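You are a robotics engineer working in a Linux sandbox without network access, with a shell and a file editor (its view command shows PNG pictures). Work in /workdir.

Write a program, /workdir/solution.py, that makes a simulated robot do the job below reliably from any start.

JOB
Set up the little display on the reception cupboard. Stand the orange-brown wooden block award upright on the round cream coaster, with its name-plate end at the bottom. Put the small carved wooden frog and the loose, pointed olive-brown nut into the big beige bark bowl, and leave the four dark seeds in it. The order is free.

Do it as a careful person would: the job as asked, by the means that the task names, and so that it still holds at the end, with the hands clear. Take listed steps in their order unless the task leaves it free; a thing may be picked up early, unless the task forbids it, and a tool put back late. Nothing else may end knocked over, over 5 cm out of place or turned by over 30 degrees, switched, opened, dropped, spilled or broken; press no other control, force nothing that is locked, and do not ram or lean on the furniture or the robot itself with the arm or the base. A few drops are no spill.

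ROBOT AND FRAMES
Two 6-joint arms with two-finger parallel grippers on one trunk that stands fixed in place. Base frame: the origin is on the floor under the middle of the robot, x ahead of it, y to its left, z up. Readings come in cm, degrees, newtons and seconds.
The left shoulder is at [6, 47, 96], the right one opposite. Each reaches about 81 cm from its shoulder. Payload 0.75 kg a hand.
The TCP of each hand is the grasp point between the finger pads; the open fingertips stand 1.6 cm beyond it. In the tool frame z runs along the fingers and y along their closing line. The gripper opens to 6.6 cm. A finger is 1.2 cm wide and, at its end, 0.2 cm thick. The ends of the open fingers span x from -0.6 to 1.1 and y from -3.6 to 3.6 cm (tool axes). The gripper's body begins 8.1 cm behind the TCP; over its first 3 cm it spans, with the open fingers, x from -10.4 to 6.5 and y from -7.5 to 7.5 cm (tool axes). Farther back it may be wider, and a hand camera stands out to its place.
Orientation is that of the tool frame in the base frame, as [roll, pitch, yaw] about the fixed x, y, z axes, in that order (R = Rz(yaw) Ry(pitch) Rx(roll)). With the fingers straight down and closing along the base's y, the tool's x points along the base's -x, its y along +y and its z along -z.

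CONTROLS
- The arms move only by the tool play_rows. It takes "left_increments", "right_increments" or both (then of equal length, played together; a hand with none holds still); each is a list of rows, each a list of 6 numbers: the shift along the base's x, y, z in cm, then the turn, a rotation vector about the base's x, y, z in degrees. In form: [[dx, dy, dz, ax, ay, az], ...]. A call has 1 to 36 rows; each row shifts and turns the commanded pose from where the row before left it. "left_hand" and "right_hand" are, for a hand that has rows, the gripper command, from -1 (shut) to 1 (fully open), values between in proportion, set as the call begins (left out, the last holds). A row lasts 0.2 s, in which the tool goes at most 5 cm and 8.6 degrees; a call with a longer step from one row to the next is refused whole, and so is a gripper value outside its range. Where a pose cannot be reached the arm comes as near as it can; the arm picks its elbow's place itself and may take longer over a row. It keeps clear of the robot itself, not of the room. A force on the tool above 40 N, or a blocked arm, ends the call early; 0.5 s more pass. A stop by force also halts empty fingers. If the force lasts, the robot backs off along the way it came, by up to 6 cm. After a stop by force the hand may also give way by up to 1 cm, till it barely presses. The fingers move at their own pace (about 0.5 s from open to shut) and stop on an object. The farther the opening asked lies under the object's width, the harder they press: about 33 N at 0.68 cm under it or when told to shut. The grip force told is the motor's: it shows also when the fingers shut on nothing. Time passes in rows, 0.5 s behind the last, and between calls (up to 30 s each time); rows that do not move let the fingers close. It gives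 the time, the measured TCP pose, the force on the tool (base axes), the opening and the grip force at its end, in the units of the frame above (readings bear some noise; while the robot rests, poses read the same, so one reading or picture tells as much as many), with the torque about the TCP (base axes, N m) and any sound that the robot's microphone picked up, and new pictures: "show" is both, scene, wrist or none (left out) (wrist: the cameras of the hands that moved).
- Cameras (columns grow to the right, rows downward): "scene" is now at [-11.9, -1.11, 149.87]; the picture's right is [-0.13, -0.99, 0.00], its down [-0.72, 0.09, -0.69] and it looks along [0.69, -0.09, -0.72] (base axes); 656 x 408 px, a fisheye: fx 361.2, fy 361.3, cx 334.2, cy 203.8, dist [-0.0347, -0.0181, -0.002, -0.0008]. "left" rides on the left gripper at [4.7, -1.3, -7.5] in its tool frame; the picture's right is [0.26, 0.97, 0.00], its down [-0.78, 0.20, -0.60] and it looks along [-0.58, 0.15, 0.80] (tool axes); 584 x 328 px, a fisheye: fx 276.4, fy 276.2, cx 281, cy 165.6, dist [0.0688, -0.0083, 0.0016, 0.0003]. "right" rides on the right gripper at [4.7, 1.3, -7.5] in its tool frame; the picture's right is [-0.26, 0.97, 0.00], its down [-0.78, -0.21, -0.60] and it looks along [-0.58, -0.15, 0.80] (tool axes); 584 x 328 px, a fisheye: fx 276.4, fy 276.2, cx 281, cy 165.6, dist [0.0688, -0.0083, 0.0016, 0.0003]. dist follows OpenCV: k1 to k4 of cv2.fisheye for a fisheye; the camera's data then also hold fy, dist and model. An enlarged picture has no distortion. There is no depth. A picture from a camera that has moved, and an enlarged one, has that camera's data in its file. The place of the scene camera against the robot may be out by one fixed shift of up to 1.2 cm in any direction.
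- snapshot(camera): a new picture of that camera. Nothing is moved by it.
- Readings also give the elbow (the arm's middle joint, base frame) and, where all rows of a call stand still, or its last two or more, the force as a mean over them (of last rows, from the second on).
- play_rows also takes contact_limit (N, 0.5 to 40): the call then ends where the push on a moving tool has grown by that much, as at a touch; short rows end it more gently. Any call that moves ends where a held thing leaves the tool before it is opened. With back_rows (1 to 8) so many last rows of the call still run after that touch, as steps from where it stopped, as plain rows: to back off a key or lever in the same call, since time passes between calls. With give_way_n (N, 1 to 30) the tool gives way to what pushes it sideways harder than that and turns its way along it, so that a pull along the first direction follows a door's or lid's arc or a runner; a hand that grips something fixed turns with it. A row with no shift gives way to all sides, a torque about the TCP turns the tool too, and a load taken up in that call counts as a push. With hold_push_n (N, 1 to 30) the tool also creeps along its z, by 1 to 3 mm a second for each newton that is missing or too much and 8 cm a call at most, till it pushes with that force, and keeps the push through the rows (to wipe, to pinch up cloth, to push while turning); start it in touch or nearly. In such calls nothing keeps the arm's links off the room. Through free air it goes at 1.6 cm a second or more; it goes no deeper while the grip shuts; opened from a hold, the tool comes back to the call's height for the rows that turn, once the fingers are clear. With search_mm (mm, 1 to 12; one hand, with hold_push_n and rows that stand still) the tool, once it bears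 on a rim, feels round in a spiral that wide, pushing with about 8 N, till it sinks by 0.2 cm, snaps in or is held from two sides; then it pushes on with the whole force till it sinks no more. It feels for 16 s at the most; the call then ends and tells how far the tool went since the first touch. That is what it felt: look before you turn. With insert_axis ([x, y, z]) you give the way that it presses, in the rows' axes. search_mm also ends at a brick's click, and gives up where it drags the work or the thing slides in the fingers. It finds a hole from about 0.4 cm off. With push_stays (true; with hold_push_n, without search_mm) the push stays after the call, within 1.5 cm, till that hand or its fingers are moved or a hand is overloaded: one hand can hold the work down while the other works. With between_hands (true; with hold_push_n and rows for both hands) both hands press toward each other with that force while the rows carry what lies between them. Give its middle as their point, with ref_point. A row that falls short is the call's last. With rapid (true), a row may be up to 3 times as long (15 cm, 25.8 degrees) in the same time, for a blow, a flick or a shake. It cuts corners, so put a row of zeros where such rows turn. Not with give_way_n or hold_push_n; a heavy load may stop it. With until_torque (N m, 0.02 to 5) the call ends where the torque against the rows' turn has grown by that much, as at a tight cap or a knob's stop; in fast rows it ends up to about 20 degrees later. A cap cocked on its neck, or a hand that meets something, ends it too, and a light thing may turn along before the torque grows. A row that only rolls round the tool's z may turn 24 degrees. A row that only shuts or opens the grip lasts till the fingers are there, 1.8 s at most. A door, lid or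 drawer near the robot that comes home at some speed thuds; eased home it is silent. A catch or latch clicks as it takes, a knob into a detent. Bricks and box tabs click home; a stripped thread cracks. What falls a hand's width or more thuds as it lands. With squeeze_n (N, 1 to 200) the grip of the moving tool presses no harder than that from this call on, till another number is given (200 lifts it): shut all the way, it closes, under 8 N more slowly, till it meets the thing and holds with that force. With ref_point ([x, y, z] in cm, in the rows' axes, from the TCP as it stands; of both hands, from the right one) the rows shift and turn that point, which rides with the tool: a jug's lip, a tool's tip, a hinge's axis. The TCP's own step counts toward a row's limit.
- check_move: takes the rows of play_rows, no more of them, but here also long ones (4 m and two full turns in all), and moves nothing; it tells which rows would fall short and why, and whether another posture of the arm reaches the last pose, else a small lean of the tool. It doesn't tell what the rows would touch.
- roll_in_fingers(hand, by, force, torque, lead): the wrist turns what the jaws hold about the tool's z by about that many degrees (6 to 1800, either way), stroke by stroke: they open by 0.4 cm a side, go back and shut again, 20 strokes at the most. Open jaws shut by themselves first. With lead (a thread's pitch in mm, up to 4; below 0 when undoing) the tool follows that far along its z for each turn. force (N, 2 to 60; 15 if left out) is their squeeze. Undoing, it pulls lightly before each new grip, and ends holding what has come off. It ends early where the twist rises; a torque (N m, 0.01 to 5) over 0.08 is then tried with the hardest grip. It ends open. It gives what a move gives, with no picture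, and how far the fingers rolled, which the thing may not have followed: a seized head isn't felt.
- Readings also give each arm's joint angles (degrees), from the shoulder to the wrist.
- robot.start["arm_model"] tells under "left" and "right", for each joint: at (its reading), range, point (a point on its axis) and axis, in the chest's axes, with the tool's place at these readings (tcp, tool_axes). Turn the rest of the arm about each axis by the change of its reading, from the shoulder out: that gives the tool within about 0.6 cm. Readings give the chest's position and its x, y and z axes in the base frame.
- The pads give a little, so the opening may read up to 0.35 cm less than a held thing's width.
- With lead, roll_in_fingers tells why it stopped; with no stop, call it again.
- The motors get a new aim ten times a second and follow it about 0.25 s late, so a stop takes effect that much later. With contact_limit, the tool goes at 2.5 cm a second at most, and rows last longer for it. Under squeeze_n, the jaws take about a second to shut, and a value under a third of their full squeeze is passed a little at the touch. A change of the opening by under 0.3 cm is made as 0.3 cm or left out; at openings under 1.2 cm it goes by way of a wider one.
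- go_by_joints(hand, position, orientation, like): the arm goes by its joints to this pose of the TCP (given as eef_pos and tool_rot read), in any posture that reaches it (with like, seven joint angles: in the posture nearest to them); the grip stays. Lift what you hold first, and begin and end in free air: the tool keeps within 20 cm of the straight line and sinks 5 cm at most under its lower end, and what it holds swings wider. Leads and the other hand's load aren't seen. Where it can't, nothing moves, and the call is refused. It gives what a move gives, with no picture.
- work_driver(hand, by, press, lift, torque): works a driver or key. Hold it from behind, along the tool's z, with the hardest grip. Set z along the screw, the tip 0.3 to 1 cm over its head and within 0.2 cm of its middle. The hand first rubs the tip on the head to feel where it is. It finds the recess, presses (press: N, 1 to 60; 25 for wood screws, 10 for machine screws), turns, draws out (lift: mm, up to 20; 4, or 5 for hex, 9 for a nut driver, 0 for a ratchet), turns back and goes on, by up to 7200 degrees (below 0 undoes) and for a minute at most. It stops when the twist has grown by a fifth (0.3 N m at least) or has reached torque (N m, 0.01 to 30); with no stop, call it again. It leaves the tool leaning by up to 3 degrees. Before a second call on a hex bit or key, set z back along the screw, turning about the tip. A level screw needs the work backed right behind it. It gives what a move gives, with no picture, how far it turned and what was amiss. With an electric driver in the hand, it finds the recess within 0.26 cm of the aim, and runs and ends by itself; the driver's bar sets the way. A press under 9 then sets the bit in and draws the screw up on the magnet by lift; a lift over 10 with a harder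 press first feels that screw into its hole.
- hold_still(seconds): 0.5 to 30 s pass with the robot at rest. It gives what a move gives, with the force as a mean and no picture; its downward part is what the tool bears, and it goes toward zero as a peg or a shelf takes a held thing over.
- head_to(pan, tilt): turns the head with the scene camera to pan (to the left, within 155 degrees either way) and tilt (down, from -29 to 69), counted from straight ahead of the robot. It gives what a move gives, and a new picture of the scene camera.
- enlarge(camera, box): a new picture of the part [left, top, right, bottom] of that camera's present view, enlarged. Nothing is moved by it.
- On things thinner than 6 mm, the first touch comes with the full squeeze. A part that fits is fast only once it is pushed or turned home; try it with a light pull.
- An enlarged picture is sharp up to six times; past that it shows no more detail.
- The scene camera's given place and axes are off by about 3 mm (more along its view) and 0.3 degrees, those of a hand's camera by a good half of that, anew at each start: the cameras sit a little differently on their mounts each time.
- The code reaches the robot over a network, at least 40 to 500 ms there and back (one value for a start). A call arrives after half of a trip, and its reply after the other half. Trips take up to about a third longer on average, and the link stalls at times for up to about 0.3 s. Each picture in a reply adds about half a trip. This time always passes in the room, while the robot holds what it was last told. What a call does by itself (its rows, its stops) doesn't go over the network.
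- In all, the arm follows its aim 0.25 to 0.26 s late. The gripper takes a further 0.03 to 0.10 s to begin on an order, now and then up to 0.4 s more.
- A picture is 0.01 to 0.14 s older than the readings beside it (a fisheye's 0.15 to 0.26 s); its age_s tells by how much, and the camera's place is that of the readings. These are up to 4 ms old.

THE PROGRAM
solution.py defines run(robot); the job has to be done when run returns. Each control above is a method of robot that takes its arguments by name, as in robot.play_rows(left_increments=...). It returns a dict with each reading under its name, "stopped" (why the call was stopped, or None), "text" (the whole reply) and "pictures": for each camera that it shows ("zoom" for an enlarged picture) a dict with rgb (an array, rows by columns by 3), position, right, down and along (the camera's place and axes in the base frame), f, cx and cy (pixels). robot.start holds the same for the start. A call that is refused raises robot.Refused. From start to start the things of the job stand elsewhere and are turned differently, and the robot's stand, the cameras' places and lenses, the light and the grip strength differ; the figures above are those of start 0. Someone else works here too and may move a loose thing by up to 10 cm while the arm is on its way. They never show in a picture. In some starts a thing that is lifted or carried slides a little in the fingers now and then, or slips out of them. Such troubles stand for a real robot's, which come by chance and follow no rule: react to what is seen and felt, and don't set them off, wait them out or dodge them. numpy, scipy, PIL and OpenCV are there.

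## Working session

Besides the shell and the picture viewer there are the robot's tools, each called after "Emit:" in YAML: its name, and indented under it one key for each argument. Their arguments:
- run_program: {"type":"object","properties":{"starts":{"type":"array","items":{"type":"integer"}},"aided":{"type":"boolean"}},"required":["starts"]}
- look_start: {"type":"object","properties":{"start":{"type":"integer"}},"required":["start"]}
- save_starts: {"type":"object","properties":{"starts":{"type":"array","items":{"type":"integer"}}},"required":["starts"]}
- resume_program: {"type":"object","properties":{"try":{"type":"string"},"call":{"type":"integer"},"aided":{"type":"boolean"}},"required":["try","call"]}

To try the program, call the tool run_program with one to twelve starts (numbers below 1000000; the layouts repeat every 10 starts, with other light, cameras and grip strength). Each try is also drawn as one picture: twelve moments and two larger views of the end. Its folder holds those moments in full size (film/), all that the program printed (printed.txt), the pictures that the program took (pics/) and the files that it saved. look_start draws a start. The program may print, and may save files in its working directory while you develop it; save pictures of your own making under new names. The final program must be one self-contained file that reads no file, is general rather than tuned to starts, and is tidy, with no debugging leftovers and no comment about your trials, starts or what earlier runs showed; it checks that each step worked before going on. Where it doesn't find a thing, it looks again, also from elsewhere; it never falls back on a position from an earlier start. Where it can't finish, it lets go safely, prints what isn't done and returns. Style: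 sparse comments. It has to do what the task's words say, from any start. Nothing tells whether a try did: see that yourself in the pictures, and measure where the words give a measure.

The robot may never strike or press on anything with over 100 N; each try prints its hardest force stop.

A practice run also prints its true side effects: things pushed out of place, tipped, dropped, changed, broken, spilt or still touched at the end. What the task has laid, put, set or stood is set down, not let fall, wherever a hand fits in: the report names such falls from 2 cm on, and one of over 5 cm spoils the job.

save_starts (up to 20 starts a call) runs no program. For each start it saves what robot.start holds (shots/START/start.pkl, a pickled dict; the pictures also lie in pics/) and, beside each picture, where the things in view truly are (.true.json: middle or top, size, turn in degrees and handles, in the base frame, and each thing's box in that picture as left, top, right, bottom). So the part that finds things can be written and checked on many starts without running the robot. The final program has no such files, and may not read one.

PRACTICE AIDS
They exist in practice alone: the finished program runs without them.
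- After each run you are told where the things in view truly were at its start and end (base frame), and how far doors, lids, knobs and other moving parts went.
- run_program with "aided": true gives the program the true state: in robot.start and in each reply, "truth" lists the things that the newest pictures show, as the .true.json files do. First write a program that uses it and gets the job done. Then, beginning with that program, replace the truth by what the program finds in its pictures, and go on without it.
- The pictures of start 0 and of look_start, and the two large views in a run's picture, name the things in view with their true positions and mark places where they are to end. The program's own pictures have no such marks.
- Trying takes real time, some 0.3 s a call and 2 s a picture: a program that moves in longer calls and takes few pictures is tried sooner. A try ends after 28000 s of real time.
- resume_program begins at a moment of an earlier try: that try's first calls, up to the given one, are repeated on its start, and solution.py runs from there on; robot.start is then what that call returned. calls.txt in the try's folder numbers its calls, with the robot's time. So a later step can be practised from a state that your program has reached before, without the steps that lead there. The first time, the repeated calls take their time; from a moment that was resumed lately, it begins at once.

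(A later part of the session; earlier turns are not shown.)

```bash
cd /workdir && cat src/00_head.py src/10_shapes.py src/20_vision.py
```

```text
"""Sets up the display on the reception cupboard: award on the coaster, frog and nut in the bowl.

Things are found by fitting their outlines to the head camera's pictures. Near a thing, the hand
camera is fitted to that map, which gives the hand's true pose. Lengths are in cm, angles in degrees.
"""
import collections
import itertools

import cv2
import numpy as np
from scipy.spatial.transform import Rotation

TOP = 70.0
UP = np.array([0.0, 0.0, 1.0])
DOWN = np.diag([-1.0, 1.0, -1.0])


def turn(*vector):
    vector = vector[0] if len(vector) == 1 else vector
    return Rotation.from_rotvec(vector, degrees=True).as_matrix()


def rotvec(rot):
    return Rotation.from_matrix(rot).as_rotvec(degrees=True)


def norm(v):
    return np.linalg.norm(v, axis=-1)


def unit(v):
    return v / (norm(v)[..., None] + 1e-9)


def grid(*axes):
    return np.stack(np.meshgrid(*axes, indexing='ij'), -1).reshape(-1, len(axes)).astype(float)


def spreads(*values):
    return np.diag(np.square(values) + 1e-8)


def span(low, high, step):
    return np.arange(low, high + step / 2, step)


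# ---------------------------------------------------------------- shapes
# outline(eye) gives points, tangents and weights of the edges seen from the eye; distance(points)
# is the signed distance to the surface. Both are in the shape's own frame.

def box_distance(points, half):
    q = np.abs(points) - half
    return norm(np.maximum(q, 0)) + np.minimum(q.max(-1), 0)


def ring(radius, z, count, weight=1.0):
    a = np.arange(count) * 2 * np.pi / count
    c, s = np.cos(a), np.sin(a)
    return (np.stack([radius * c, radius * s, z + 0 * a], 1), np.stack([-s, c, 0 * a], 1),
            np.full(count, weight))


def joined(parts):
    return tuple(np.concatenate(column) for column in zip(*parts))


class Prism:
    """A bevelled board: a clockwise x-z profile, drawn out along y."""

    def __init__(self, profile, thickness, bevel, spacing):
        profile = np.array(profile, float)
        self.half = np.array([np.ptp(profile[:, 0]), thickness, np.ptp(profile[:, 1])]) / 2
        self.bevel = bevel
        corners = np.insert(profile, 1, 0, axis=1)
        normals = np.cross(unit(np.roll(corners, -1, 0) - corners), [0, 1, 0])
        before = np.roll(normals, 1, 0)
        corners = corners - bevel * (normals + before) / (1 + (normals * before).sum(1))[:, None]
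        side = np.array([0, 1.0, 0])
        depth = side * (thickness / 2 - bevel)
        edges = []
        for a, b, n, m in zip(corners, np.roll(corners, -1, 0), normals, before):
            edges += [(a + depth, b + depth, n, side), (a - depth, b - depth, n, -side)]
            if np.cross(m, n)[1] > 0:
                edges.append((a - depth, a + depth, n, m))
        rows = []
        for a, b, n, m in edges:
            count = max(1, round(norm(b - a) / spacing))
            rows += [(a + (b - a) * (i + 0.5) / count, unit(b - a), n, m) for i in range(count)]
        self.points, self.tangents, self.first, self.second = map(np.array, zip(*rows))
        self.core = np.vstack([0.6 * corners, [0, 0, 0]])
        faces = [self.core + s * side * thickness / 2 for s in (1, -1)]
        self.skin = np.vstack([self.points + bevel * unit(self.first + self.second), *faces])

    def outline(self, eye):
        look = unit(eye - self.points)
        one, two = (look * self.first).sum(1) > 0, (look * self.second).sum(1) > 0
        rim, seen = one != two, one | two
        mean = unit(self.first + self.second)
        across = unit(np.cross(self.tangents, look))
        across *= np.sign((across * mean).sum(1))[:, None]
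        points = self.points + self.bevel * np.where(rim[:, None], across, mean)
        return points[seen], self.tangents[seen], np.where(rim, 1.0, 0.45)[seen]

    def distance(self, points):
        return box_distance(points, self.half)


class Lump:
    """A union of ellipsoids, each given by its centre and half axes, longest along x."""

    def __init__(self, half, lobes, count):
        self.half, self.lobes, self.count = np.array(half), np.array(lobes, float), count
        self.core = np.vstack([c + s * 0.4 * np.diag(h) for c, h in self.lobes[:1] for s in (1, -1)])
        self.skin = np.vstack([ring(r, z, 12)[0] for r, z in ((1, 0.3), (0.5, 1), (0.5, -1))]) * self.half

    def outline(self, eye):
        parts = []
        for i, (centre, half) in enumerate(self.lobes):
            toward = (eye - centre) / half
            far = max(norm(toward), 1.1)
            u = unit(np.cross(toward, [0.31, 0.52, 0.01]))
            frame = np.stack([u, np.cross(unit(toward), u), unit(toward)]) * half
            points, tangents, weights = ring(np.sqrt(1 - far ** -2), 1 / far, self.count - i * self.count // 4)
            points, keep = points @ frame + centre, weights > 0
            for c, h in np.delete(self.lobes, i, 0):
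                keep &= norm(np.cross((points - c) / h, unit((eye - points) / h))) > 1
            parts.append((points[keep], unit(tangents @ frame)[keep], weights[keep]))
        return joined(parts)

    def distance(self, points):
        girth = self.half[1]
        return norm(np.maximum(np.abs(points) - [self.half[0] - girth, 0, 0], 0)) - girth


class Disc:
    half = np.array([4.0, 4.0, 0.25])
    core = ring(3.0, 0.25, 8)[0]

    def outline(self, eye):
        return ring(3.97, 0.2, 40)

    def distance(self, points):
        flat = np.stack([norm(points[..., :2]), points[..., 2]], -1)
        return box_distance(flat, self.half[1:])


class Bowl:
    half = np.array([13.1, 13.1, 3.9])
    core = ring(11.8, 3.7, 24)[0]
    wall = ((12.35, 3.85), (13.0, -0.7))
    floor = 1.2

    def outline(self, eye):
        parts = [ring(11.45, 3.9, 48, 0.7)]
        for radius, z in self.wall:
            points, tangents, weights = ring(radius, z, 48, 0.5)
            keep = weights > 0
            for other, height in self.wall:
                crossing = points + (eye - points) * (height - z) / (eye[2] - z)
                keep &= norm(crossing[:, :2]) > other - 0.01
            parts.append((points[keep], tangents[keep], weights[keep]))
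        return joined(parts)

    def distance(self, points):
        out, z = norm(points[..., :2]) - 12.2, points[..., 2]
        taper = (out > 0) * 0.15 * np.clip(z + 0.7, 0, 4.6)
        wall = box_distance(np.stack([out + taper, z], -1), np.array([0.25, 3.2])) - 0.75
        return np.minimum(wall, box_distance(np.stack([out + 1.0, z + 2.7], -1), np.array([1.0, 1.0])))


class Cupboard:
    """Origin on the top's front edge, x toward the screen that hangs over the top."""
    half = np.zeros(3)
    screen, sill = 27.3, 10.0
    lines = ((0, 0, 1.0), (screen, sill, 1.0), (screen, sill + 4.3, 0.7))

    def outline(self, eye):
        y = span(-36, 36, 2.0)
        return joined([(np.stack([x + 0 * y, y, z + 0 * y], 1), np.tile([0, 1.0, 0], (len(y), 1)),
                        weight + 0 * y) for x, z, weight in self.lines])

    def distance(self, points):
        gap = np.stack([self.screen - points[..., 0], self.sill - points[..., 2]], -1)
        return norm(np.maximum(gap, 0)) + np.minimum(gap.max(-1), 0)


SHAPES = {
    'award': Prism([(-3.7, -6.25), (-3.7, 6.25), (3.7, 6.25), (3.7, -6.25)], 3.95, 0.4, 1.0),
    'frog': Prism([(-3.8, -2.5), (-2.75, 0.3), (0.5, 1.5), (1.45, 2.5), (2.65, 2.3), (3.8, 0.95),
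                   (2.2, -0.6), (3.15, -2.5)], 2.45, 0.2, 0.6),
    'nut': Lump((2.55, 1.4, 1.2), [((0.05, -0.08, 0.55), (2.5, 1.3, 0.38)),
                                   ((-0.2, 0.14, -0.1), (2.1, 1.27, 1.2)),
                                   ((1.1, 0.5, -0.7), (0.85, 0.6, 0.7))], 44),
    'seed': Lump((1.9, 1.9, 1.3), [((0, 0, 0), (1.8, 1.8, 1.3))], 16),
    'coaster': Disc(),
    'bowl': Bowl(),
    'cupboard': Cupboard(),
}


class Thing:
    def __init__(self, kind, pos, rot=np.eye(3), score=0.0):
        self.kind, self.shape = kind, SHAPES[kind]
        self.pos, self.rot, self.score = np.array(pos, float), rot, score

    def at(self, pos, rot=None):
        return Thing(self.kind, pos, self.rot if rot is None else rot, self.score)

    def moved(self, rot, shift, pivot=0):
        return self.at(rot @ (self.pos - pivot) + pivot + shift, rot @ self.rot)

    def nudged(self, motion, pivot):
        return self.moved(turn(motion[3:]), motion[:3], pivot)

    def seen_from(self, pos, rot):
        return self.at((self.pos - pos) @ rot, rot.T @ self.rot)

    def local(self, points):
        return (points - self.pos) @ self.rot

    def outline(self, eye):
        points, tangents, weights = self.shape.outline(self.local(eye))
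        return points @ self.rot.T + self.pos, tangents @ self.rot.T, weights

    def distance(self, points):
        return self.shape.distance(self.local(points))

    @property
    def skin(self):
        return self.shape.skin @ self.rot.T + self.pos

    @property
    def yaw(self):
        return np.degrees(np.arctan2(self.rot[1, 0], self.rot[0, 0]))


# ---------------------------------------------------------------- pictures

class View:
    """One picture with its camera; `blind` marks the pixels that the robot itself covers."""
    BINS = 12

    def __init__(self, picture):
        self.pos = np.array(picture['position'], float)
        axes = np.stack([picture[k] for k in ('right', 'down', 'along')], 1)
        self.rot = Rotation.from_matrix(axes).as_matrix()
        self.focal = np.array([picture['f'], picture.get('fy', picture['f'])])
        self.centre = np.array([picture['cx'], picture['cy']])
        self.dist = picture.get('dist')
        self.rgb = picture['rgb']
        self.size = np.array(self.rgb.shape[1::-1])
        self.blind = np.zeros(self.rgb.shape[:2], bool)
        self.log = np.log(cv2.GaussianBlur(self.rgb.astype(np.float32), (0, 0), 1.0) + 12)
        self.responses = {}

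    def carry(self, pos, rot, new_pos, new_rot):
        change = new_rot @ rot.T
        self.pos, self.rot = new_pos + change @ (self.pos - pos), change @ self.rot

    def project(self, points):
        c = (points - self.pos) @ self.rot
        if self.dist is None:
            return c[..., :2] / np.maximum(c[..., 2:], 1e-3) * self.focal + self.centre
        r = np.hypot(c[..., 0], c[..., 1]) + 1e-9
        angle = np.minimum(np.arctan2(r, c[..., 2]), 1.6)
        bent = angle * np.polyval([*self.dist[::-1], 1], angle * angle)
        return c[..., :2] * (bent / r)[..., None] * self.focal + self.centre

    def pixels(self, uv):
        """Rows, columns, and whether the picture shows the room there."""
        u, v = np.rint(uv[..., 0]).astype(np.int32), np.rint(uv[..., 1]).astype(np.int32)
        column, row = np.clip(u, 2, self.size[0] - 3), np.clip(v, 2, self.size[1] - 3)
        return row, column, (u == column) & (v == row) & ~self.blind[row, column]

    def normals(self, points, tangents):
        along = unit(self.project(points + 0.05 * tangents) - self.project(points))
        return np.stack([-along[..., 1], along[..., 0]], -1)

    def scale(self, point):
        return self.focal[0] / norm(point - self.pos)

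    def edge_maps(self, image, blur, least):
        sharp = cv2.GaussianBlur(image, (0, 0), blur) - 0.8 * cv2.GaussianBlur(image, (0, 0), 5 * blur)
        gx, gy = (np.atleast_3d(cv2.Sobel(sharp, -1, *d, scale=1 / 8)) for d in ((1, 0), (0, 1)))
        xx, yy, xy = (cv2.GaussianBlur(g.sum(2), (0, 0), 1.2) for g in (gx * gx, gy * gy, gx * gy))
        power = np.hypot(xx - yy, 2 * xy)
        strength = np.where(self.blind, 0, power / (power + max(9 * np.median(power), least)))
        doubled = np.arctan2(2 * xy, xx - yy)
        return np.array([strength * np.maximum(np.cos(doubled - 2 * np.pi * i / self.BINS), 0) ** 3
                         for i in range(self.BINS)], np.float32)

    def response(self, slack):
        """Per edge direction: how much of a sharp edge lies within `slack` pixels, from 0 to 1."""
        slack = int(np.clip(round(slack), 1, 9))
        if 0 not in self.responses:
            self.responses[0] = np.maximum(self.edge_maps(self.log, 0.8, 6e-5),
                                           self.edge_maps(self.log[..., 0] - self.log[..., 1], 2.0, 3e-6))
        if slack not in self.responses:
            disc = cv2.getStructuringElement(cv2.MORPH_ELLIPSE, (2 * slack + 1,) * 2)
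            self.responses[slack] = np.stack([cv2.blur(cv2.dilate(r, disc), (slack | 1,) * 2)
                                              for r in self.responses[0]])
        return self.responses[slack]

    def support(self, points, normals, weights, slack):
        """Mean edge response under each set of points, and the share of them that is in sight."""
        row, column, seen = self.pixels(self.project(points))
        bins = np.rint(np.arctan2(normals[..., 1], normals[..., 0]) / np.pi * self.BINS).astype(int)
        weight = seen * weights
        total = (self.response(slack)[bins % self.BINS, row, column] * weight).sum(-1)
        return total / (weight.sum(-1) + 1e-6), weight.sum(-1) / (weights.sum() + 1e-6)

    def nearest_edges(self, uv, normals, reach):
        """Offset along each normal to the likeliest edge, and how clear that edge is."""
        steps = np.arange(-reach - 1, reach + 2)
        sideways = np.stack([normals[:, 1], -normals[:, 0]], 1)
        profile = 0
        for shift in (-2, 0, 2):
            at = ((uv + shift * sideways)[:, None] + steps[:, None] * normals[:, None]).astype(np.float32)
            profile = profile + cv2.remap(self.log, at[..., 0], at[..., 1], cv2.INTER_LINEAR,
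                                          borderMode=cv2.BORDER_REPLICATE) / 3
        slope = norm(np.gradient(profile, axis=1))
        mid = slope[:, 1:-1]
        clear = mid ** 2 / (mid ** 2 + 0.025 ** 2) * self.pixels(at[:, 1:-1])[2]
        clear *= (mid >= slope[:, :-2]) & (mid >= slope[:, 2:])
        best = np.argmax(clear * np.exp(-(steps[1:-1] / reach) ** 2), 1)
        i = np.arange(len(uv))
        a, b, c = slope[i, best], slope[i, best + 1], slope[i, best + 2]
        return steps[best + 1] + np.clip((a - c) / (2 * (a - 2 * b + c) - 1e-9), -0.5, 0.5), clear[i, best]


def hidden(points, eye, things):
    """Which points have one of the things between them and the eye."""
    rays = points[:, None] + unit(eye - points)[:, None] * span(0.9, 22, 0.7)[:, None]
    blocked = np.zeros(len(points), bool)
    near = span(0.9, 22, 0.7) < norm(eye - points)[:, None]
    for thing in things:
        blocked |= ((thing.distance(rays) < 0) & near).any(1)
    return blocked


def edges_of(view, things, others=()):
    """The outlines of the things, without what the view cannot show of them."""
    parts = []
    for thing in things:
        points, tangents, weights = thing.outline(view.pos)
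        rest = [t for t in (*things, *others) if t is not thing and t.kind not in ('cupboard', 'coaster')]
        keep = ~hidden(points, view.pos, rest)
        parts.append((points[keep], tangents[keep], weights[keep]))
    return joined(parts)


def align(view, things, pivot, doubt, reaches, others=(), motion=np.zeros(6)):
    """Fits one rigid motion of the things (shift, turn about the pivot) to the picture's edges.

    `doubt` is the covariance expected of the motion; returns the motion and the edges' information matrix.
    """
    prior, known = np.linalg.inv(doubt), np.zeros((6, 6))
    for reach in reaches:
        points, tangents, weights = edges_of(view, [t.nudged(motion, pivot) for t in things], others)
        uv = view.project(points)
        seen = view.pixels(uv)[2]
        if seen.sum() < 8:
            break
        points, uv, weights = points[seen], uv[seen], weights[seen]
        normals = view.normals(points, tangents[seen])
        offsets, clear = view.nearest_edges(uv, normals, reach)
        pull = np.stack([((view.project(points + 0.01 * e) - uv) * normals).sum(1) * 100 for e in np.eye(3)], 1)
        jacobian = np.hstack([pull, np.radians(np.cross(points - pivot - motion[:3], pull))])
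        step = np.zeros(6)
        for width in (0.8 * reach, 0.5 * reach, 0.35 * reach):
            w = 0.1 * weights * clear / (1 + ((offsets - jacobian @ step) / max(width, 1)) ** 2) ** 2
            known = jacobian.T @ (w[:, None] * jacobian)
            step = np.linalg.solve(known + prior, jacobian.T @ (w * offsets) - prior @ motion)
        motion = np.r_[motion[:3] + step[:3], rotvec(turn(step[3:]) @ turn(motion[3:]))]
    return motion, known


def backing(view, things, others=(), slack=2):
    points, tangents, weights = edges_of(view, things, others)
    return view.support(points, view.normals(points, tangents), weights, slack)[0]


Fit = collections.namedtuple('Fit', 'score motion known')
DRAWS = np.random.default_rng(0).normal(size=(6, 1500, 6)) * np.linspace(0.5, 1.7, 6)[:, None, None]


def register(view, things, pivot, doubt, slack=2):
    """Searches among the likely motions for the one that lays the things onto the picture."""
    points, tangents, weights = edges_of(view, things)
    seen = np.flatnonzero(view.pixels(view.project(points))[2])
    if len(seen) < 12:
        return Fit(0.0, np.zeros(6), np.zeros((6, 6)))
    seen = seen[::1 + len(seen) // 130]
    normals = view.normals(points[seen], tangents[seen])
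    root, fits = np.linalg.cholesky(doubt), []
    reaches = [round(slack * k) for k in (5, 4, 3, 2.5, 2, 1.5, 1.5)]
    for draws in DRAWS:
        motions = draws @ root.T
        moved = (points[seen] - pivot) @ turn(motions[:, 3:]).swapaxes(1, 2) + pivot + motions[:, None, :3]
        score, share = view.support(moved, normals, weights[seen], 2.5 * slack)
        best = np.argmax(score * np.minimum(share / 0.75, 1) - 0.004 * norm(draws) ** 2)
        motion, known = align(view, things, pivot, doubt, reaches, motion=motions[best])
        score = backing(view, [t.nudged(motion, pivot) for t in things], slack=slack)
        fits.append(Fit(score - 0.005 * norm(np.linalg.solve(root, motion)) ** 2, motion, known))
    return max(fits, key=lambda fit: fit.score)


def refined(view, thing, doubt, reaches, others=()):
    return thing.nudged(align(view, [thing], thing.pos, doubt, reaches, others)[0], thing.pos)


def finger_points(width):
    """Corners of the two fingers, in the tool frame."""
    section = ((1.6, 0.6, 0, 0.2), (-3.5, 2.1, 0.3, 2.5), (-5.2, 2.9, 0.5, 2.8), (-7.0, 2.2, 0.7, 2.8))
    return np.array([[[(sx * x, side * (width / 2 + y), z) for sx, y in
                       ((-1, inner), (1, inner), (1, outer), (-1, outer))]
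                      for z, x, inner, outer in section] for side in (-1, 1)])


def silhouette(view, *hulls):
    mask = np.zeros(view.blind.shape, np.uint8)
    for points in hulls:
        cv2.fillConvexPoly(mask, cv2.convexHull(view.project(points).astype(np.int32)), 1)
    return mask


def finger_mask(view, pos, rot, width):
    return silhouette(view, *(np.vstack([near + (far - near) * share for share in shares]) @ rot.T + pos
                              for finger in finger_points(width) for near, far in itertools.pairwise(finger)
                              for shares in itertools.pairwise(np.linspace(0, 1, 4))))


def widened(mask, by):
    return cv2.dilate(mask, np.ones((2 * by + 1,) * 2, np.uint8)) > 0


def covered_length(view, line):
    """How much of a line on a grey finger is hidden by something orange."""
    row, column, _ = view.pixels(view.project(line))
    return (view.rgb[row, column] @ [1.0, 0, -1] > 32).sum() * norm(line[1] - line[0])
```

```bash
cd /workdir && cat src/30_find.py src/40_arm.py
```

```text
# ---------------------------------------------------------------- finding things

# Red over green, green over blue and brightness (logarithms, against the cupboard's top), with spreads.
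COLOURS = {
    'award': ((0.0, 0.02, 0.0), (0.14, 0.15, 1.0)),
    'frog': ((0.0, 0.02, 0.0), (0.13, 0.14, 0.8)),
    'nut': ((-0.165, -0.08, -0.25), (0.07, 0.11, 0.4)),
    'seed': ((-0.15, -0.28, -0.75), (0.14, 0.14, 0.45)),
    'coaster': ((-0.28, -0.16, 0.42), (0.09, 0.10, 0.4)),
    'bowl': ((-0.23, -0.16, 0.35), (0.11, 0.13, 0.6)),
}
FALLEN = {
    'award': [turn(90, 0, 0), turn(0, 90, 0)],
    'frog': [turn(90, 0, 0), turn(-90, 0, 0), turn(0, -152.4, 0), turn(0, 100.7, 0)],
    'nut': [turn(180, 0, 0)],
}
YAWS = {'award': span(0, 172, 7.5), 'frog': span(0, 350, 10), 'nut': span(0, 340, 20)}
GOOD = {'award': 0.55, 'frog': 0.52, 'nut': 0.4, 'seed': 0.45, 'coaster': 0.5, 'bowl': 0.4}
FLAT = spreads(1, 1, 0, 0, 0, 12)


def top_points(cupboard, step, near=1.0, far=36.0):
    """A grid on the cupboard's top, by depth from its front edge."""
    return grid(span(near, far, step), span(-48, 48, step), [0]) @ cupboard.rot.T + cupboard.pos


def take_colours(view, world):
    """Sets the picture's colours against those of the bare top."""
    log = view.log
    colours = np.stack([log[..., 0] - log[..., 1], log[..., 1] - log[..., 2], log.mean(2)], -1)
    points = top_points(world['cupboard'], 1.5, 2, 27)
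    points = points[~hidden(points, view.pos, [t for k, t in world.items() if k != 'cupboard'])]
    row, column, seen = view.pixels(view.project(points))
    samples = colours[row, column][seen]
    wood = samples[(samples[:, 0] > 0.28) & (samples[:, 1] > 0.2)]
    if len(wood) < 25:
        wood = colours[(colours[..., 0] > 0.33) & (colours[..., 1] > 0.25)]
    view.colours = colours - (np.median(wood, 0) if len(wood) else [0.41, 0.37, np.median(log)])


def colour_match(view, kind, points):
    row, column, seen = view.pixels(view.project(points))
    mean, spread = COLOURS[kind]
    match = 1 / (1 + (((view.colours[row, column] - mean) / spread) ** 2).sum(-1) ** 3)
    return (match * seen).sum(-1) / (seen.sum(-1) + 1e-6)


def rate(view, thing, others):
    """How well the picture bears the thing out (0 to 1), and the share of its outline in sight."""
    points, tangents, weights = edges_of(view, [thing], others)
    if len(points) < 4:
        return 0.0, 0.0
    score, share = view.support(points, view.normals(points, tangents), weights,
                                0.15 * view.scale(thing.pos))
    share *= weights.sum() / thing.outline(view.pos)[2].sum()
    core = thing.shape.core @ thing.rot.T + thing.pos
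    core = core[~hidden(core, view.pos, [t for t in others if t.kind != 'coaster'])]
    return score * np.sqrt(colour_match(view, thing.kind, core)), share


def reaches_for(view, thing, first=0.6):
    """Search widths in pixels that narrow down from `first` cm."""
    return [max(3, round(first * view.scale(thing.pos) * k)) for k in (1, 0.8, 0.6, 0.45, 0.3, 0.3)]


def rest_height(kind, rot):
    shape = SHAPES[kind]
    if kind == 'frog':
        return shape.bevel - (shape.points @ rot[2]).min()
    return np.abs(rot[2]) @ shape.half


def find(view, kind, places, rots, others, step=0.6):
    """The best fit of a thing resting at one of the places in one of the orientations, or None."""
    shape = SHAPES[kind]
    lifted = places + UP * shape.half.min()
    keep = view.pixels(view.project(lifted))[2]
    for other in others:
        if other.kind not in ('cupboard', 'coaster') and kind not in ('bowl', 'coaster'):
            keep &= other.distance(lifted) > 0.5 * shape.half[1]
    places = places[keep]
    if kind in ('nut', 'seed'):
        places = places[colour_match(view, kind, (places + UP * 1.5)[:, None]) > 0.3]
    if kind in ('nut', 'seed', 'frog'):
        places = places[~hidden(places + UP * 2, view.pos, [t for t in others if t.kind != 'coaster'])]
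    tiles = np.floor(places[:, :2] / min(16, norm(places - view.pos).min(initial=99) / 3)) @ [1000, 1]
    guesses = []
    for tile in np.unique(tiles):
        here = places[tiles == tile]
        middle = here.mean(0)
        slack = 0.7 * step * view.scale(middle)
        for rot in rots:
            thing = Thing(kind, middle + UP * rest_height(kind, rot), rot)
            points, tangents, weights = (a[::1 + (kind in ('award', 'frog'))] for a in thing.outline(view.pos))
            offsets = (here - middle)[:, None]
            score, share = view.support(points + offsets, view.normals(points, tangents), weights, slack)
            score *= np.minimum(share / 0.7, 1)
            best = np.argsort(-score)[:12]
            score = score[best] * np.sqrt(colour_match(view, kind, shape.core @ rot.T + thing.pos + offsets[best]))
            guesses.append(Thing(kind, thing.pos + offsets[best[np.argmax(score)], 0], rot, score.max()))
    fits = []
    for guess in sorted(guesses, key=lambda t: -t.score)[:8]:
        fit = refined(view, guess, FLAT, reaches_for(view, guess), others)
        score, share = rate(view, fit, others)
        fit.score = score * min(share / 0.6, 1)
        fits.append(fit)
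    return max(fits, key=lambda t: t.score, default=None)


def find_cupboard(views):
    poses = grid(span(20, 55, 0.4), span(-24, 24, 0.75))
    guesses = [Thing('cupboard', (x, 0, TOP), turn(0, 0, yaw)) for x, yaw in poses]
    local, tangents, weights = SHAPES['cupboard'].outline(None)
    points = local @ np.array([t.rot.T for t in guesses]) + np.array([t.pos for t in guesses])[:, None]
    score = sum(v.support(points, v.normals(points, np.array([t.rot[:, 1] for t in guesses])[:, None]),
                          weights, 2)[0] for v in views) / len(views)
    best = guesses[np.argmax(score)]
    fits = [refined(v, best, spreads(1, 0, 0, 0, 0, 2), (4, 3, 3)) for v in views]
    return Thing('cupboard', np.mean([t.pos for t in fits], 0), turn(0, 0, np.mean([t.yaw for t in fits])),
                 score.max())


def rotations(kind, rests):
    return [turn(0, 0, yaw) @ rest for rest in rests for yaw in YAWS.get(kind, [0])]


def bowl_floor(bowl, step):
    offsets = grid(span(-11, 11, step), span(-11, 11, step), [Bowl.floor - Bowl.half[2]])
    return bowl.pos + offsets[norm(offsets[:, :2]) < 10.6]


def best_of(views, kind, places, rots, others, step=0.6):
    fits = [find(v, kind, places, rots, others, step) for v in views]
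    return max((t for t in fits if t and t.score > GOOD[kind]), key=lambda t: t.score, default=None)


def find_on_top(views, kind, world):
    others = [t for k, t in world.items() if k != kind]
    places = top_points(world['cupboard'], 0.6)
    if 'bowl' in world and kind != 'bowl':
        places = places[norm((places - world['bowl'].pos)[:, :2]) > 12]
    fit = best_of(views, kind, places, rotations(kind, [np.eye(3)]), others)
    if kind in FALLEN and (fit is None or fit.score < GOOD[kind] + 0.12):
        fallen = best_of(views, kind, places, rotations(kind, FALLEN[kind]), others)
        if fallen and (fit is None or fallen.score > fit.score + 0.03):
            fit = fallen
    return fit


def find_seeds(views, world):
    """Adds to the map those of the four seeds that it lacks."""
    for i in range(sum(t.kind == 'seed' for t in world.values()), 4):
        seed = best_of(views, 'seed', bowl_floor(world['bowl'], 0.6), [np.eye(3)], [*world.values()])
        if seed is None:
            break
        world[f'seed {i}'] = seed


# ---------------------------------------------------------------- arms

class Trouble(Exception):
    """A step did not go as it should."""


UPPER_ARM, FOREARM, HAND, CRANK = 30.594, 30.0, 20.0, np.arctan2(6, 30)
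LINK = np.array([[0, 0, -1.0], [0, 1, 0], [1, 0, 0]])
FRICTION = np.array([0.15, 1.25, 0.35, 0.05, 0.15, 0.1])
OPEN = 6.6
# Longest shift and turn in one row.
FAST, CARRY, SLOW, CREEP = (3.5, 7.0), (1.5, 4.0), (0.9, 3.0), (0.3, 1.5)
# Errors of the six joints and of the map's place: the part that lasts, and the part that differs from look to look.
LASTING = spreads(1.2, 0.6, 0.8, 4.0, 2.0, 2.0, 0.6, 0.6, 0.3)
PASSING = spreads(0.15, 0.1, 0.15, 0.5, 0.5, 0.5, 0.25, 0.25, 0.1)


def angle_between(a, b):
    return np.degrees(np.arccos(np.clip(((a * b).sum((-2, -1)) - 1) / 2, -1, 1)))


def swing(a, b, shares):
    return turn(shares[:, None] * rotvec(b @ a.T)) @ a


def forward(joints):
    """The tool's pose, from the shoulder."""
    pan, lift, elbow = np.radians(joints[..., :3]).T
    upper = Rotation.from_euler('ZY', np.stack([pan, lift + CRANK], -1))
    forearm = Rotation.from_euler('ZY', np.stack([pan, lift + elbow - np.pi / 2], -1))
    rot = (forearm * Rotation.from_euler('XYX', joints[..., 3:], degrees=True)).as_matrix() @ LINK.T
    return upper.apply([0, 0, UPPER_ARM]) + forearm.apply([FOREARM, 0, 0]) + HAND * rot[..., 2], rot


def inverse(pos, rot):
    x, y, z = np.moveaxis(pos - HAND * rot[..., 2], -1, 0)
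    far = np.minimum(np.sqrt(x * x + y * y + z * z), UPPER_ARM + FOREARM - 0.01)
    pan = np.arctan2(y, x)
    lift = (np.arctan2(np.hypot(x, y), z) - CRANK
            - np.arccos((UPPER_ARM ** 2 + far ** 2 - FOREARM ** 2) / (2 * UPPER_ARM * far)))
    elbow = CRANK + np.arccos((far ** 2 - UPPER_ARM ** 2 - FOREARM ** 2) / (2 * UPPER_ARM * FOREARM))
    forearm = Rotation.from_euler('ZY', np.stack([pan, lift + elbow - np.pi / 2], -1)).as_matrix()
    m = forearm.swapaxes(-1, -2) @ rot @ LINK
    return np.degrees(np.stack([pan, lift, elbow, np.arctan2(m[..., 1, 0], -m[..., 2, 0]),
                                np.arccos(np.clip(m[..., 0, 0], -1, 1)),
                                np.arctan2(m[..., 0, 1], m[..., 0, 2])], -1))


class Arm:
    """Poses are true ones, in the map; `errors` leads there from what the motors read."""

    def __init__(self, robot, side):
        self.robot, self.side = robot, side
        self.sign = 1 if side == 'left' else -1
        self.shoulder = np.array([6.0, 47 * self.sign, 96])
        self.errors, self.lasting, self.doubt, self.located = np.zeros(9), np.zeros(9), LASTING, False
        self.lead = np.zeros(6)
        self.load, self.held_width, self.goal, self.engaged = None, 0.0, None, False
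        self.read(robot.start)

    def read(self, reply):
        self.read_pos = np.array(reply[self.side + '_eef_pos'], float)
        self.read_rot = Rotation.from_euler('xyz', reply[self.side + '_tool_rot'], degrees=True).as_matrix()
        self.angles = inverse(self.read_pos - self.shoulder, self.read_rot)
        self.width = reply[self.side + '_gripper_width']
        self.pos, self.rot = self.poses(self.angles)

    @property
    def held(self):
        return self.load.moved(self.rot, self.pos)

    def joints(self, pos, rot):
        return inverse(pos - self.shoulder - self.errors[6:], rot) - self.errors[:6]

    def poses(self, joints):
        pos, rot = forward(joints + self.errors[:6])
        return pos + self.shoulder + self.errors[6:], rot

    def play(self, rows, **options):
        reply = self.robot.play_rows(**{self.side + '_increments': np.round(rows, 4).tolist()}, **options)
        self.read(reply)
        if reply['stopped']:
            self.lead = np.zeros(6)
        if self.load and self.width < 0.55 * self.held_width:
            kind, self.load = self.load.kind, None
            raise Trouble(f'the {kind} slipped out of the fingers')
        if reply['stopped']:
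            raise Trouble(f'the {self.side} arm was stopped: {reply["stopped"]}')

    def follow(self, pos, rot, pace):
        """Goes along the poses, leading each joint by as much as its friction holds it back."""
        pos, rot = np.vstack([self.pos, pos]), np.concatenate([[self.rot], rot])
        path = np.unwrap(self.joints(pos, rot), period=360, axis=0)
        steps = np.max([norm(np.diff(pos, axis=0)) / pace[0], angle_between(rot[1:], rot[:-1]) / pace[1],
                        np.abs(np.diff(path, axis=0)).max(1) / pace[1]], 0)
        clock = np.r_[0, np.cumsum(steps + 1e-6)]
        count = int(clock[-1] + min(clock[-1], 2)) + 1
        speeds = np.minimum(np.minimum(np.arange(1, count + 1) / 2, np.arange(count, 0, -1) / 4), 1)
        ticks = np.r_[0, np.cumsum(speeds), speeds.sum()] * clock[-1] / speeds.sum()
        path = np.stack([np.interp(ticks, clock, joint) for joint in path.T], 1)
        aims, lead = [path[0] + self.lead], self.lead
        for before, here in itertools.pairwise(path):
            lead = np.clip(lead + 15 * (here - before), -FRICTION, FRICTION)
            aims.append(here + lead)
        pos, rot = forward(np.array(aims))
        rows = np.hstack([np.diff(pos, axis=0), rotvec(rot[1:] @ rot[:-1].swapaxes(1, 2))])
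        parts = np.ceil(np.maximum(norm(rows[:, :3]) / 4.8, norm(rows[:, 3:]) / 8.4) + 1e-6).astype(int)
        rows = np.repeat(rows / parts[:, None], parts, axis=0)
        for chunk in np.array_split(rows, 1 + (len(rows) - 1) // 36):
            self.play(chunk)
        self.lead = lead

    def line(self, pos, rot, pace):
        shares = np.linspace(0, 1, 13)[1:]
        self.follow(self.pos + shares[:, None] * (pos - self.pos), swing(self.rot, rot, shares), pace)

    def rise(self, by):
        """Goes up, but along the finger pads."""
        self.line(self.pos + by * unit(UP - self.rot[:, 1] * self.rot[2, 1]), self.rot, SLOW)

    def reach(self, pos, rot, within, tries=3):
        """Goes straight to the pose and makes up what it is left short of it."""
        self.line(pos, rot, SLOW)
        for _ in range(tries):
            if not within < norm(pos - self.pos) < 2.5:
                break
            self.line(pos, rot, CREEP)
        if norm(pos - self.pos) > 1.0:
            raise Trouble(f'the {self.side} hand ended {norm(pos - self.pos):.1f} cm off its aim')

    def lower(self, most):
        """Goes down until the load is borne, which shows as the hand no longer following."""
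        aim, rot, step = self.pos, self.rot, 0.6
        for _ in range(round(most / step)):
            height = self.pos[2]
            self.line(np.r_[aim[:2], height - step], rot, CREEP)
            lag = step - (height - self.pos[2])
            if lag > 0.6 * step:
                self.play([[0, 0, lag, 0, 0, 0]])
                return
        raise Trouble(f'the {self.load.kind} found nothing to rest on')

    def grip(self, width):
        self.play(np.zeros((2, 6)), **{self.side + '_hand': float(np.clip(2 * width / OPEN - 1, -1, 1))})

    def picture(self):
        """The hand camera's view, placed by the hand's true pose, with the fingers masked."""
        view = View(self.robot.snapshot(camera=self.side)['pictures'][self.side])
        view.carry(self.read_pos, self.read_rot, self.pos, self.rot)
        view.blind = widened(finger_mask(view, self.pos, self.rot, self.width), 7)
        return view

    def assume(self, errors, view):
        before, self.errors = (self.pos, self.rot), errors
        self.pos, self.rot = self.poses(self.angles)
        view.carry(*before, self.pos, self.rot)

    def locate(self, view, things):
        """Corrects the hand's pose, and the view's, by how the map's things lie in the picture (a Kalman step)."""
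        self.assume(self.lasting, view)
        pos, rot = self.poses(self.angles + 0.1 * np.eye(6))
        effect = np.hstack([10 * np.hstack([pos - self.pos, rotvec(rot @ self.rot.T)]).T, np.eye(6, 3)])
        doubt = self.doubt
        fit = register(view, things, self.pos, effect @ (doubt + PASSING) @ effect.T)
        if fit.score < 0.55 and self.located:
            afresh = register(view, things, self.pos, effect @ (LASTING + PASSING) @ effect.T)
            if afresh.score > max(fit.score + 0.12, 0.55):
                doubt, fit = LASTING, afresh
        if fit.score < (0.35 if self.located else 0.45):
            return
        expected = effect @ (doubt + PASSING) @ effect.T
        gain = effect.T @ np.linalg.inv(expected)
        left = np.linalg.inv(np.linalg.inv(expected) + 0.1 * fit.known)
        self.assume(self.lasting - (doubt + PASSING) @ gain @ fit.motion, view)
        self.lasting = self.lasting - doubt @ gain @ fit.motion
        self.doubt = doubt - doubt @ gain @ (expected - left) @ gain.T @ doubt
        self.located = True
```

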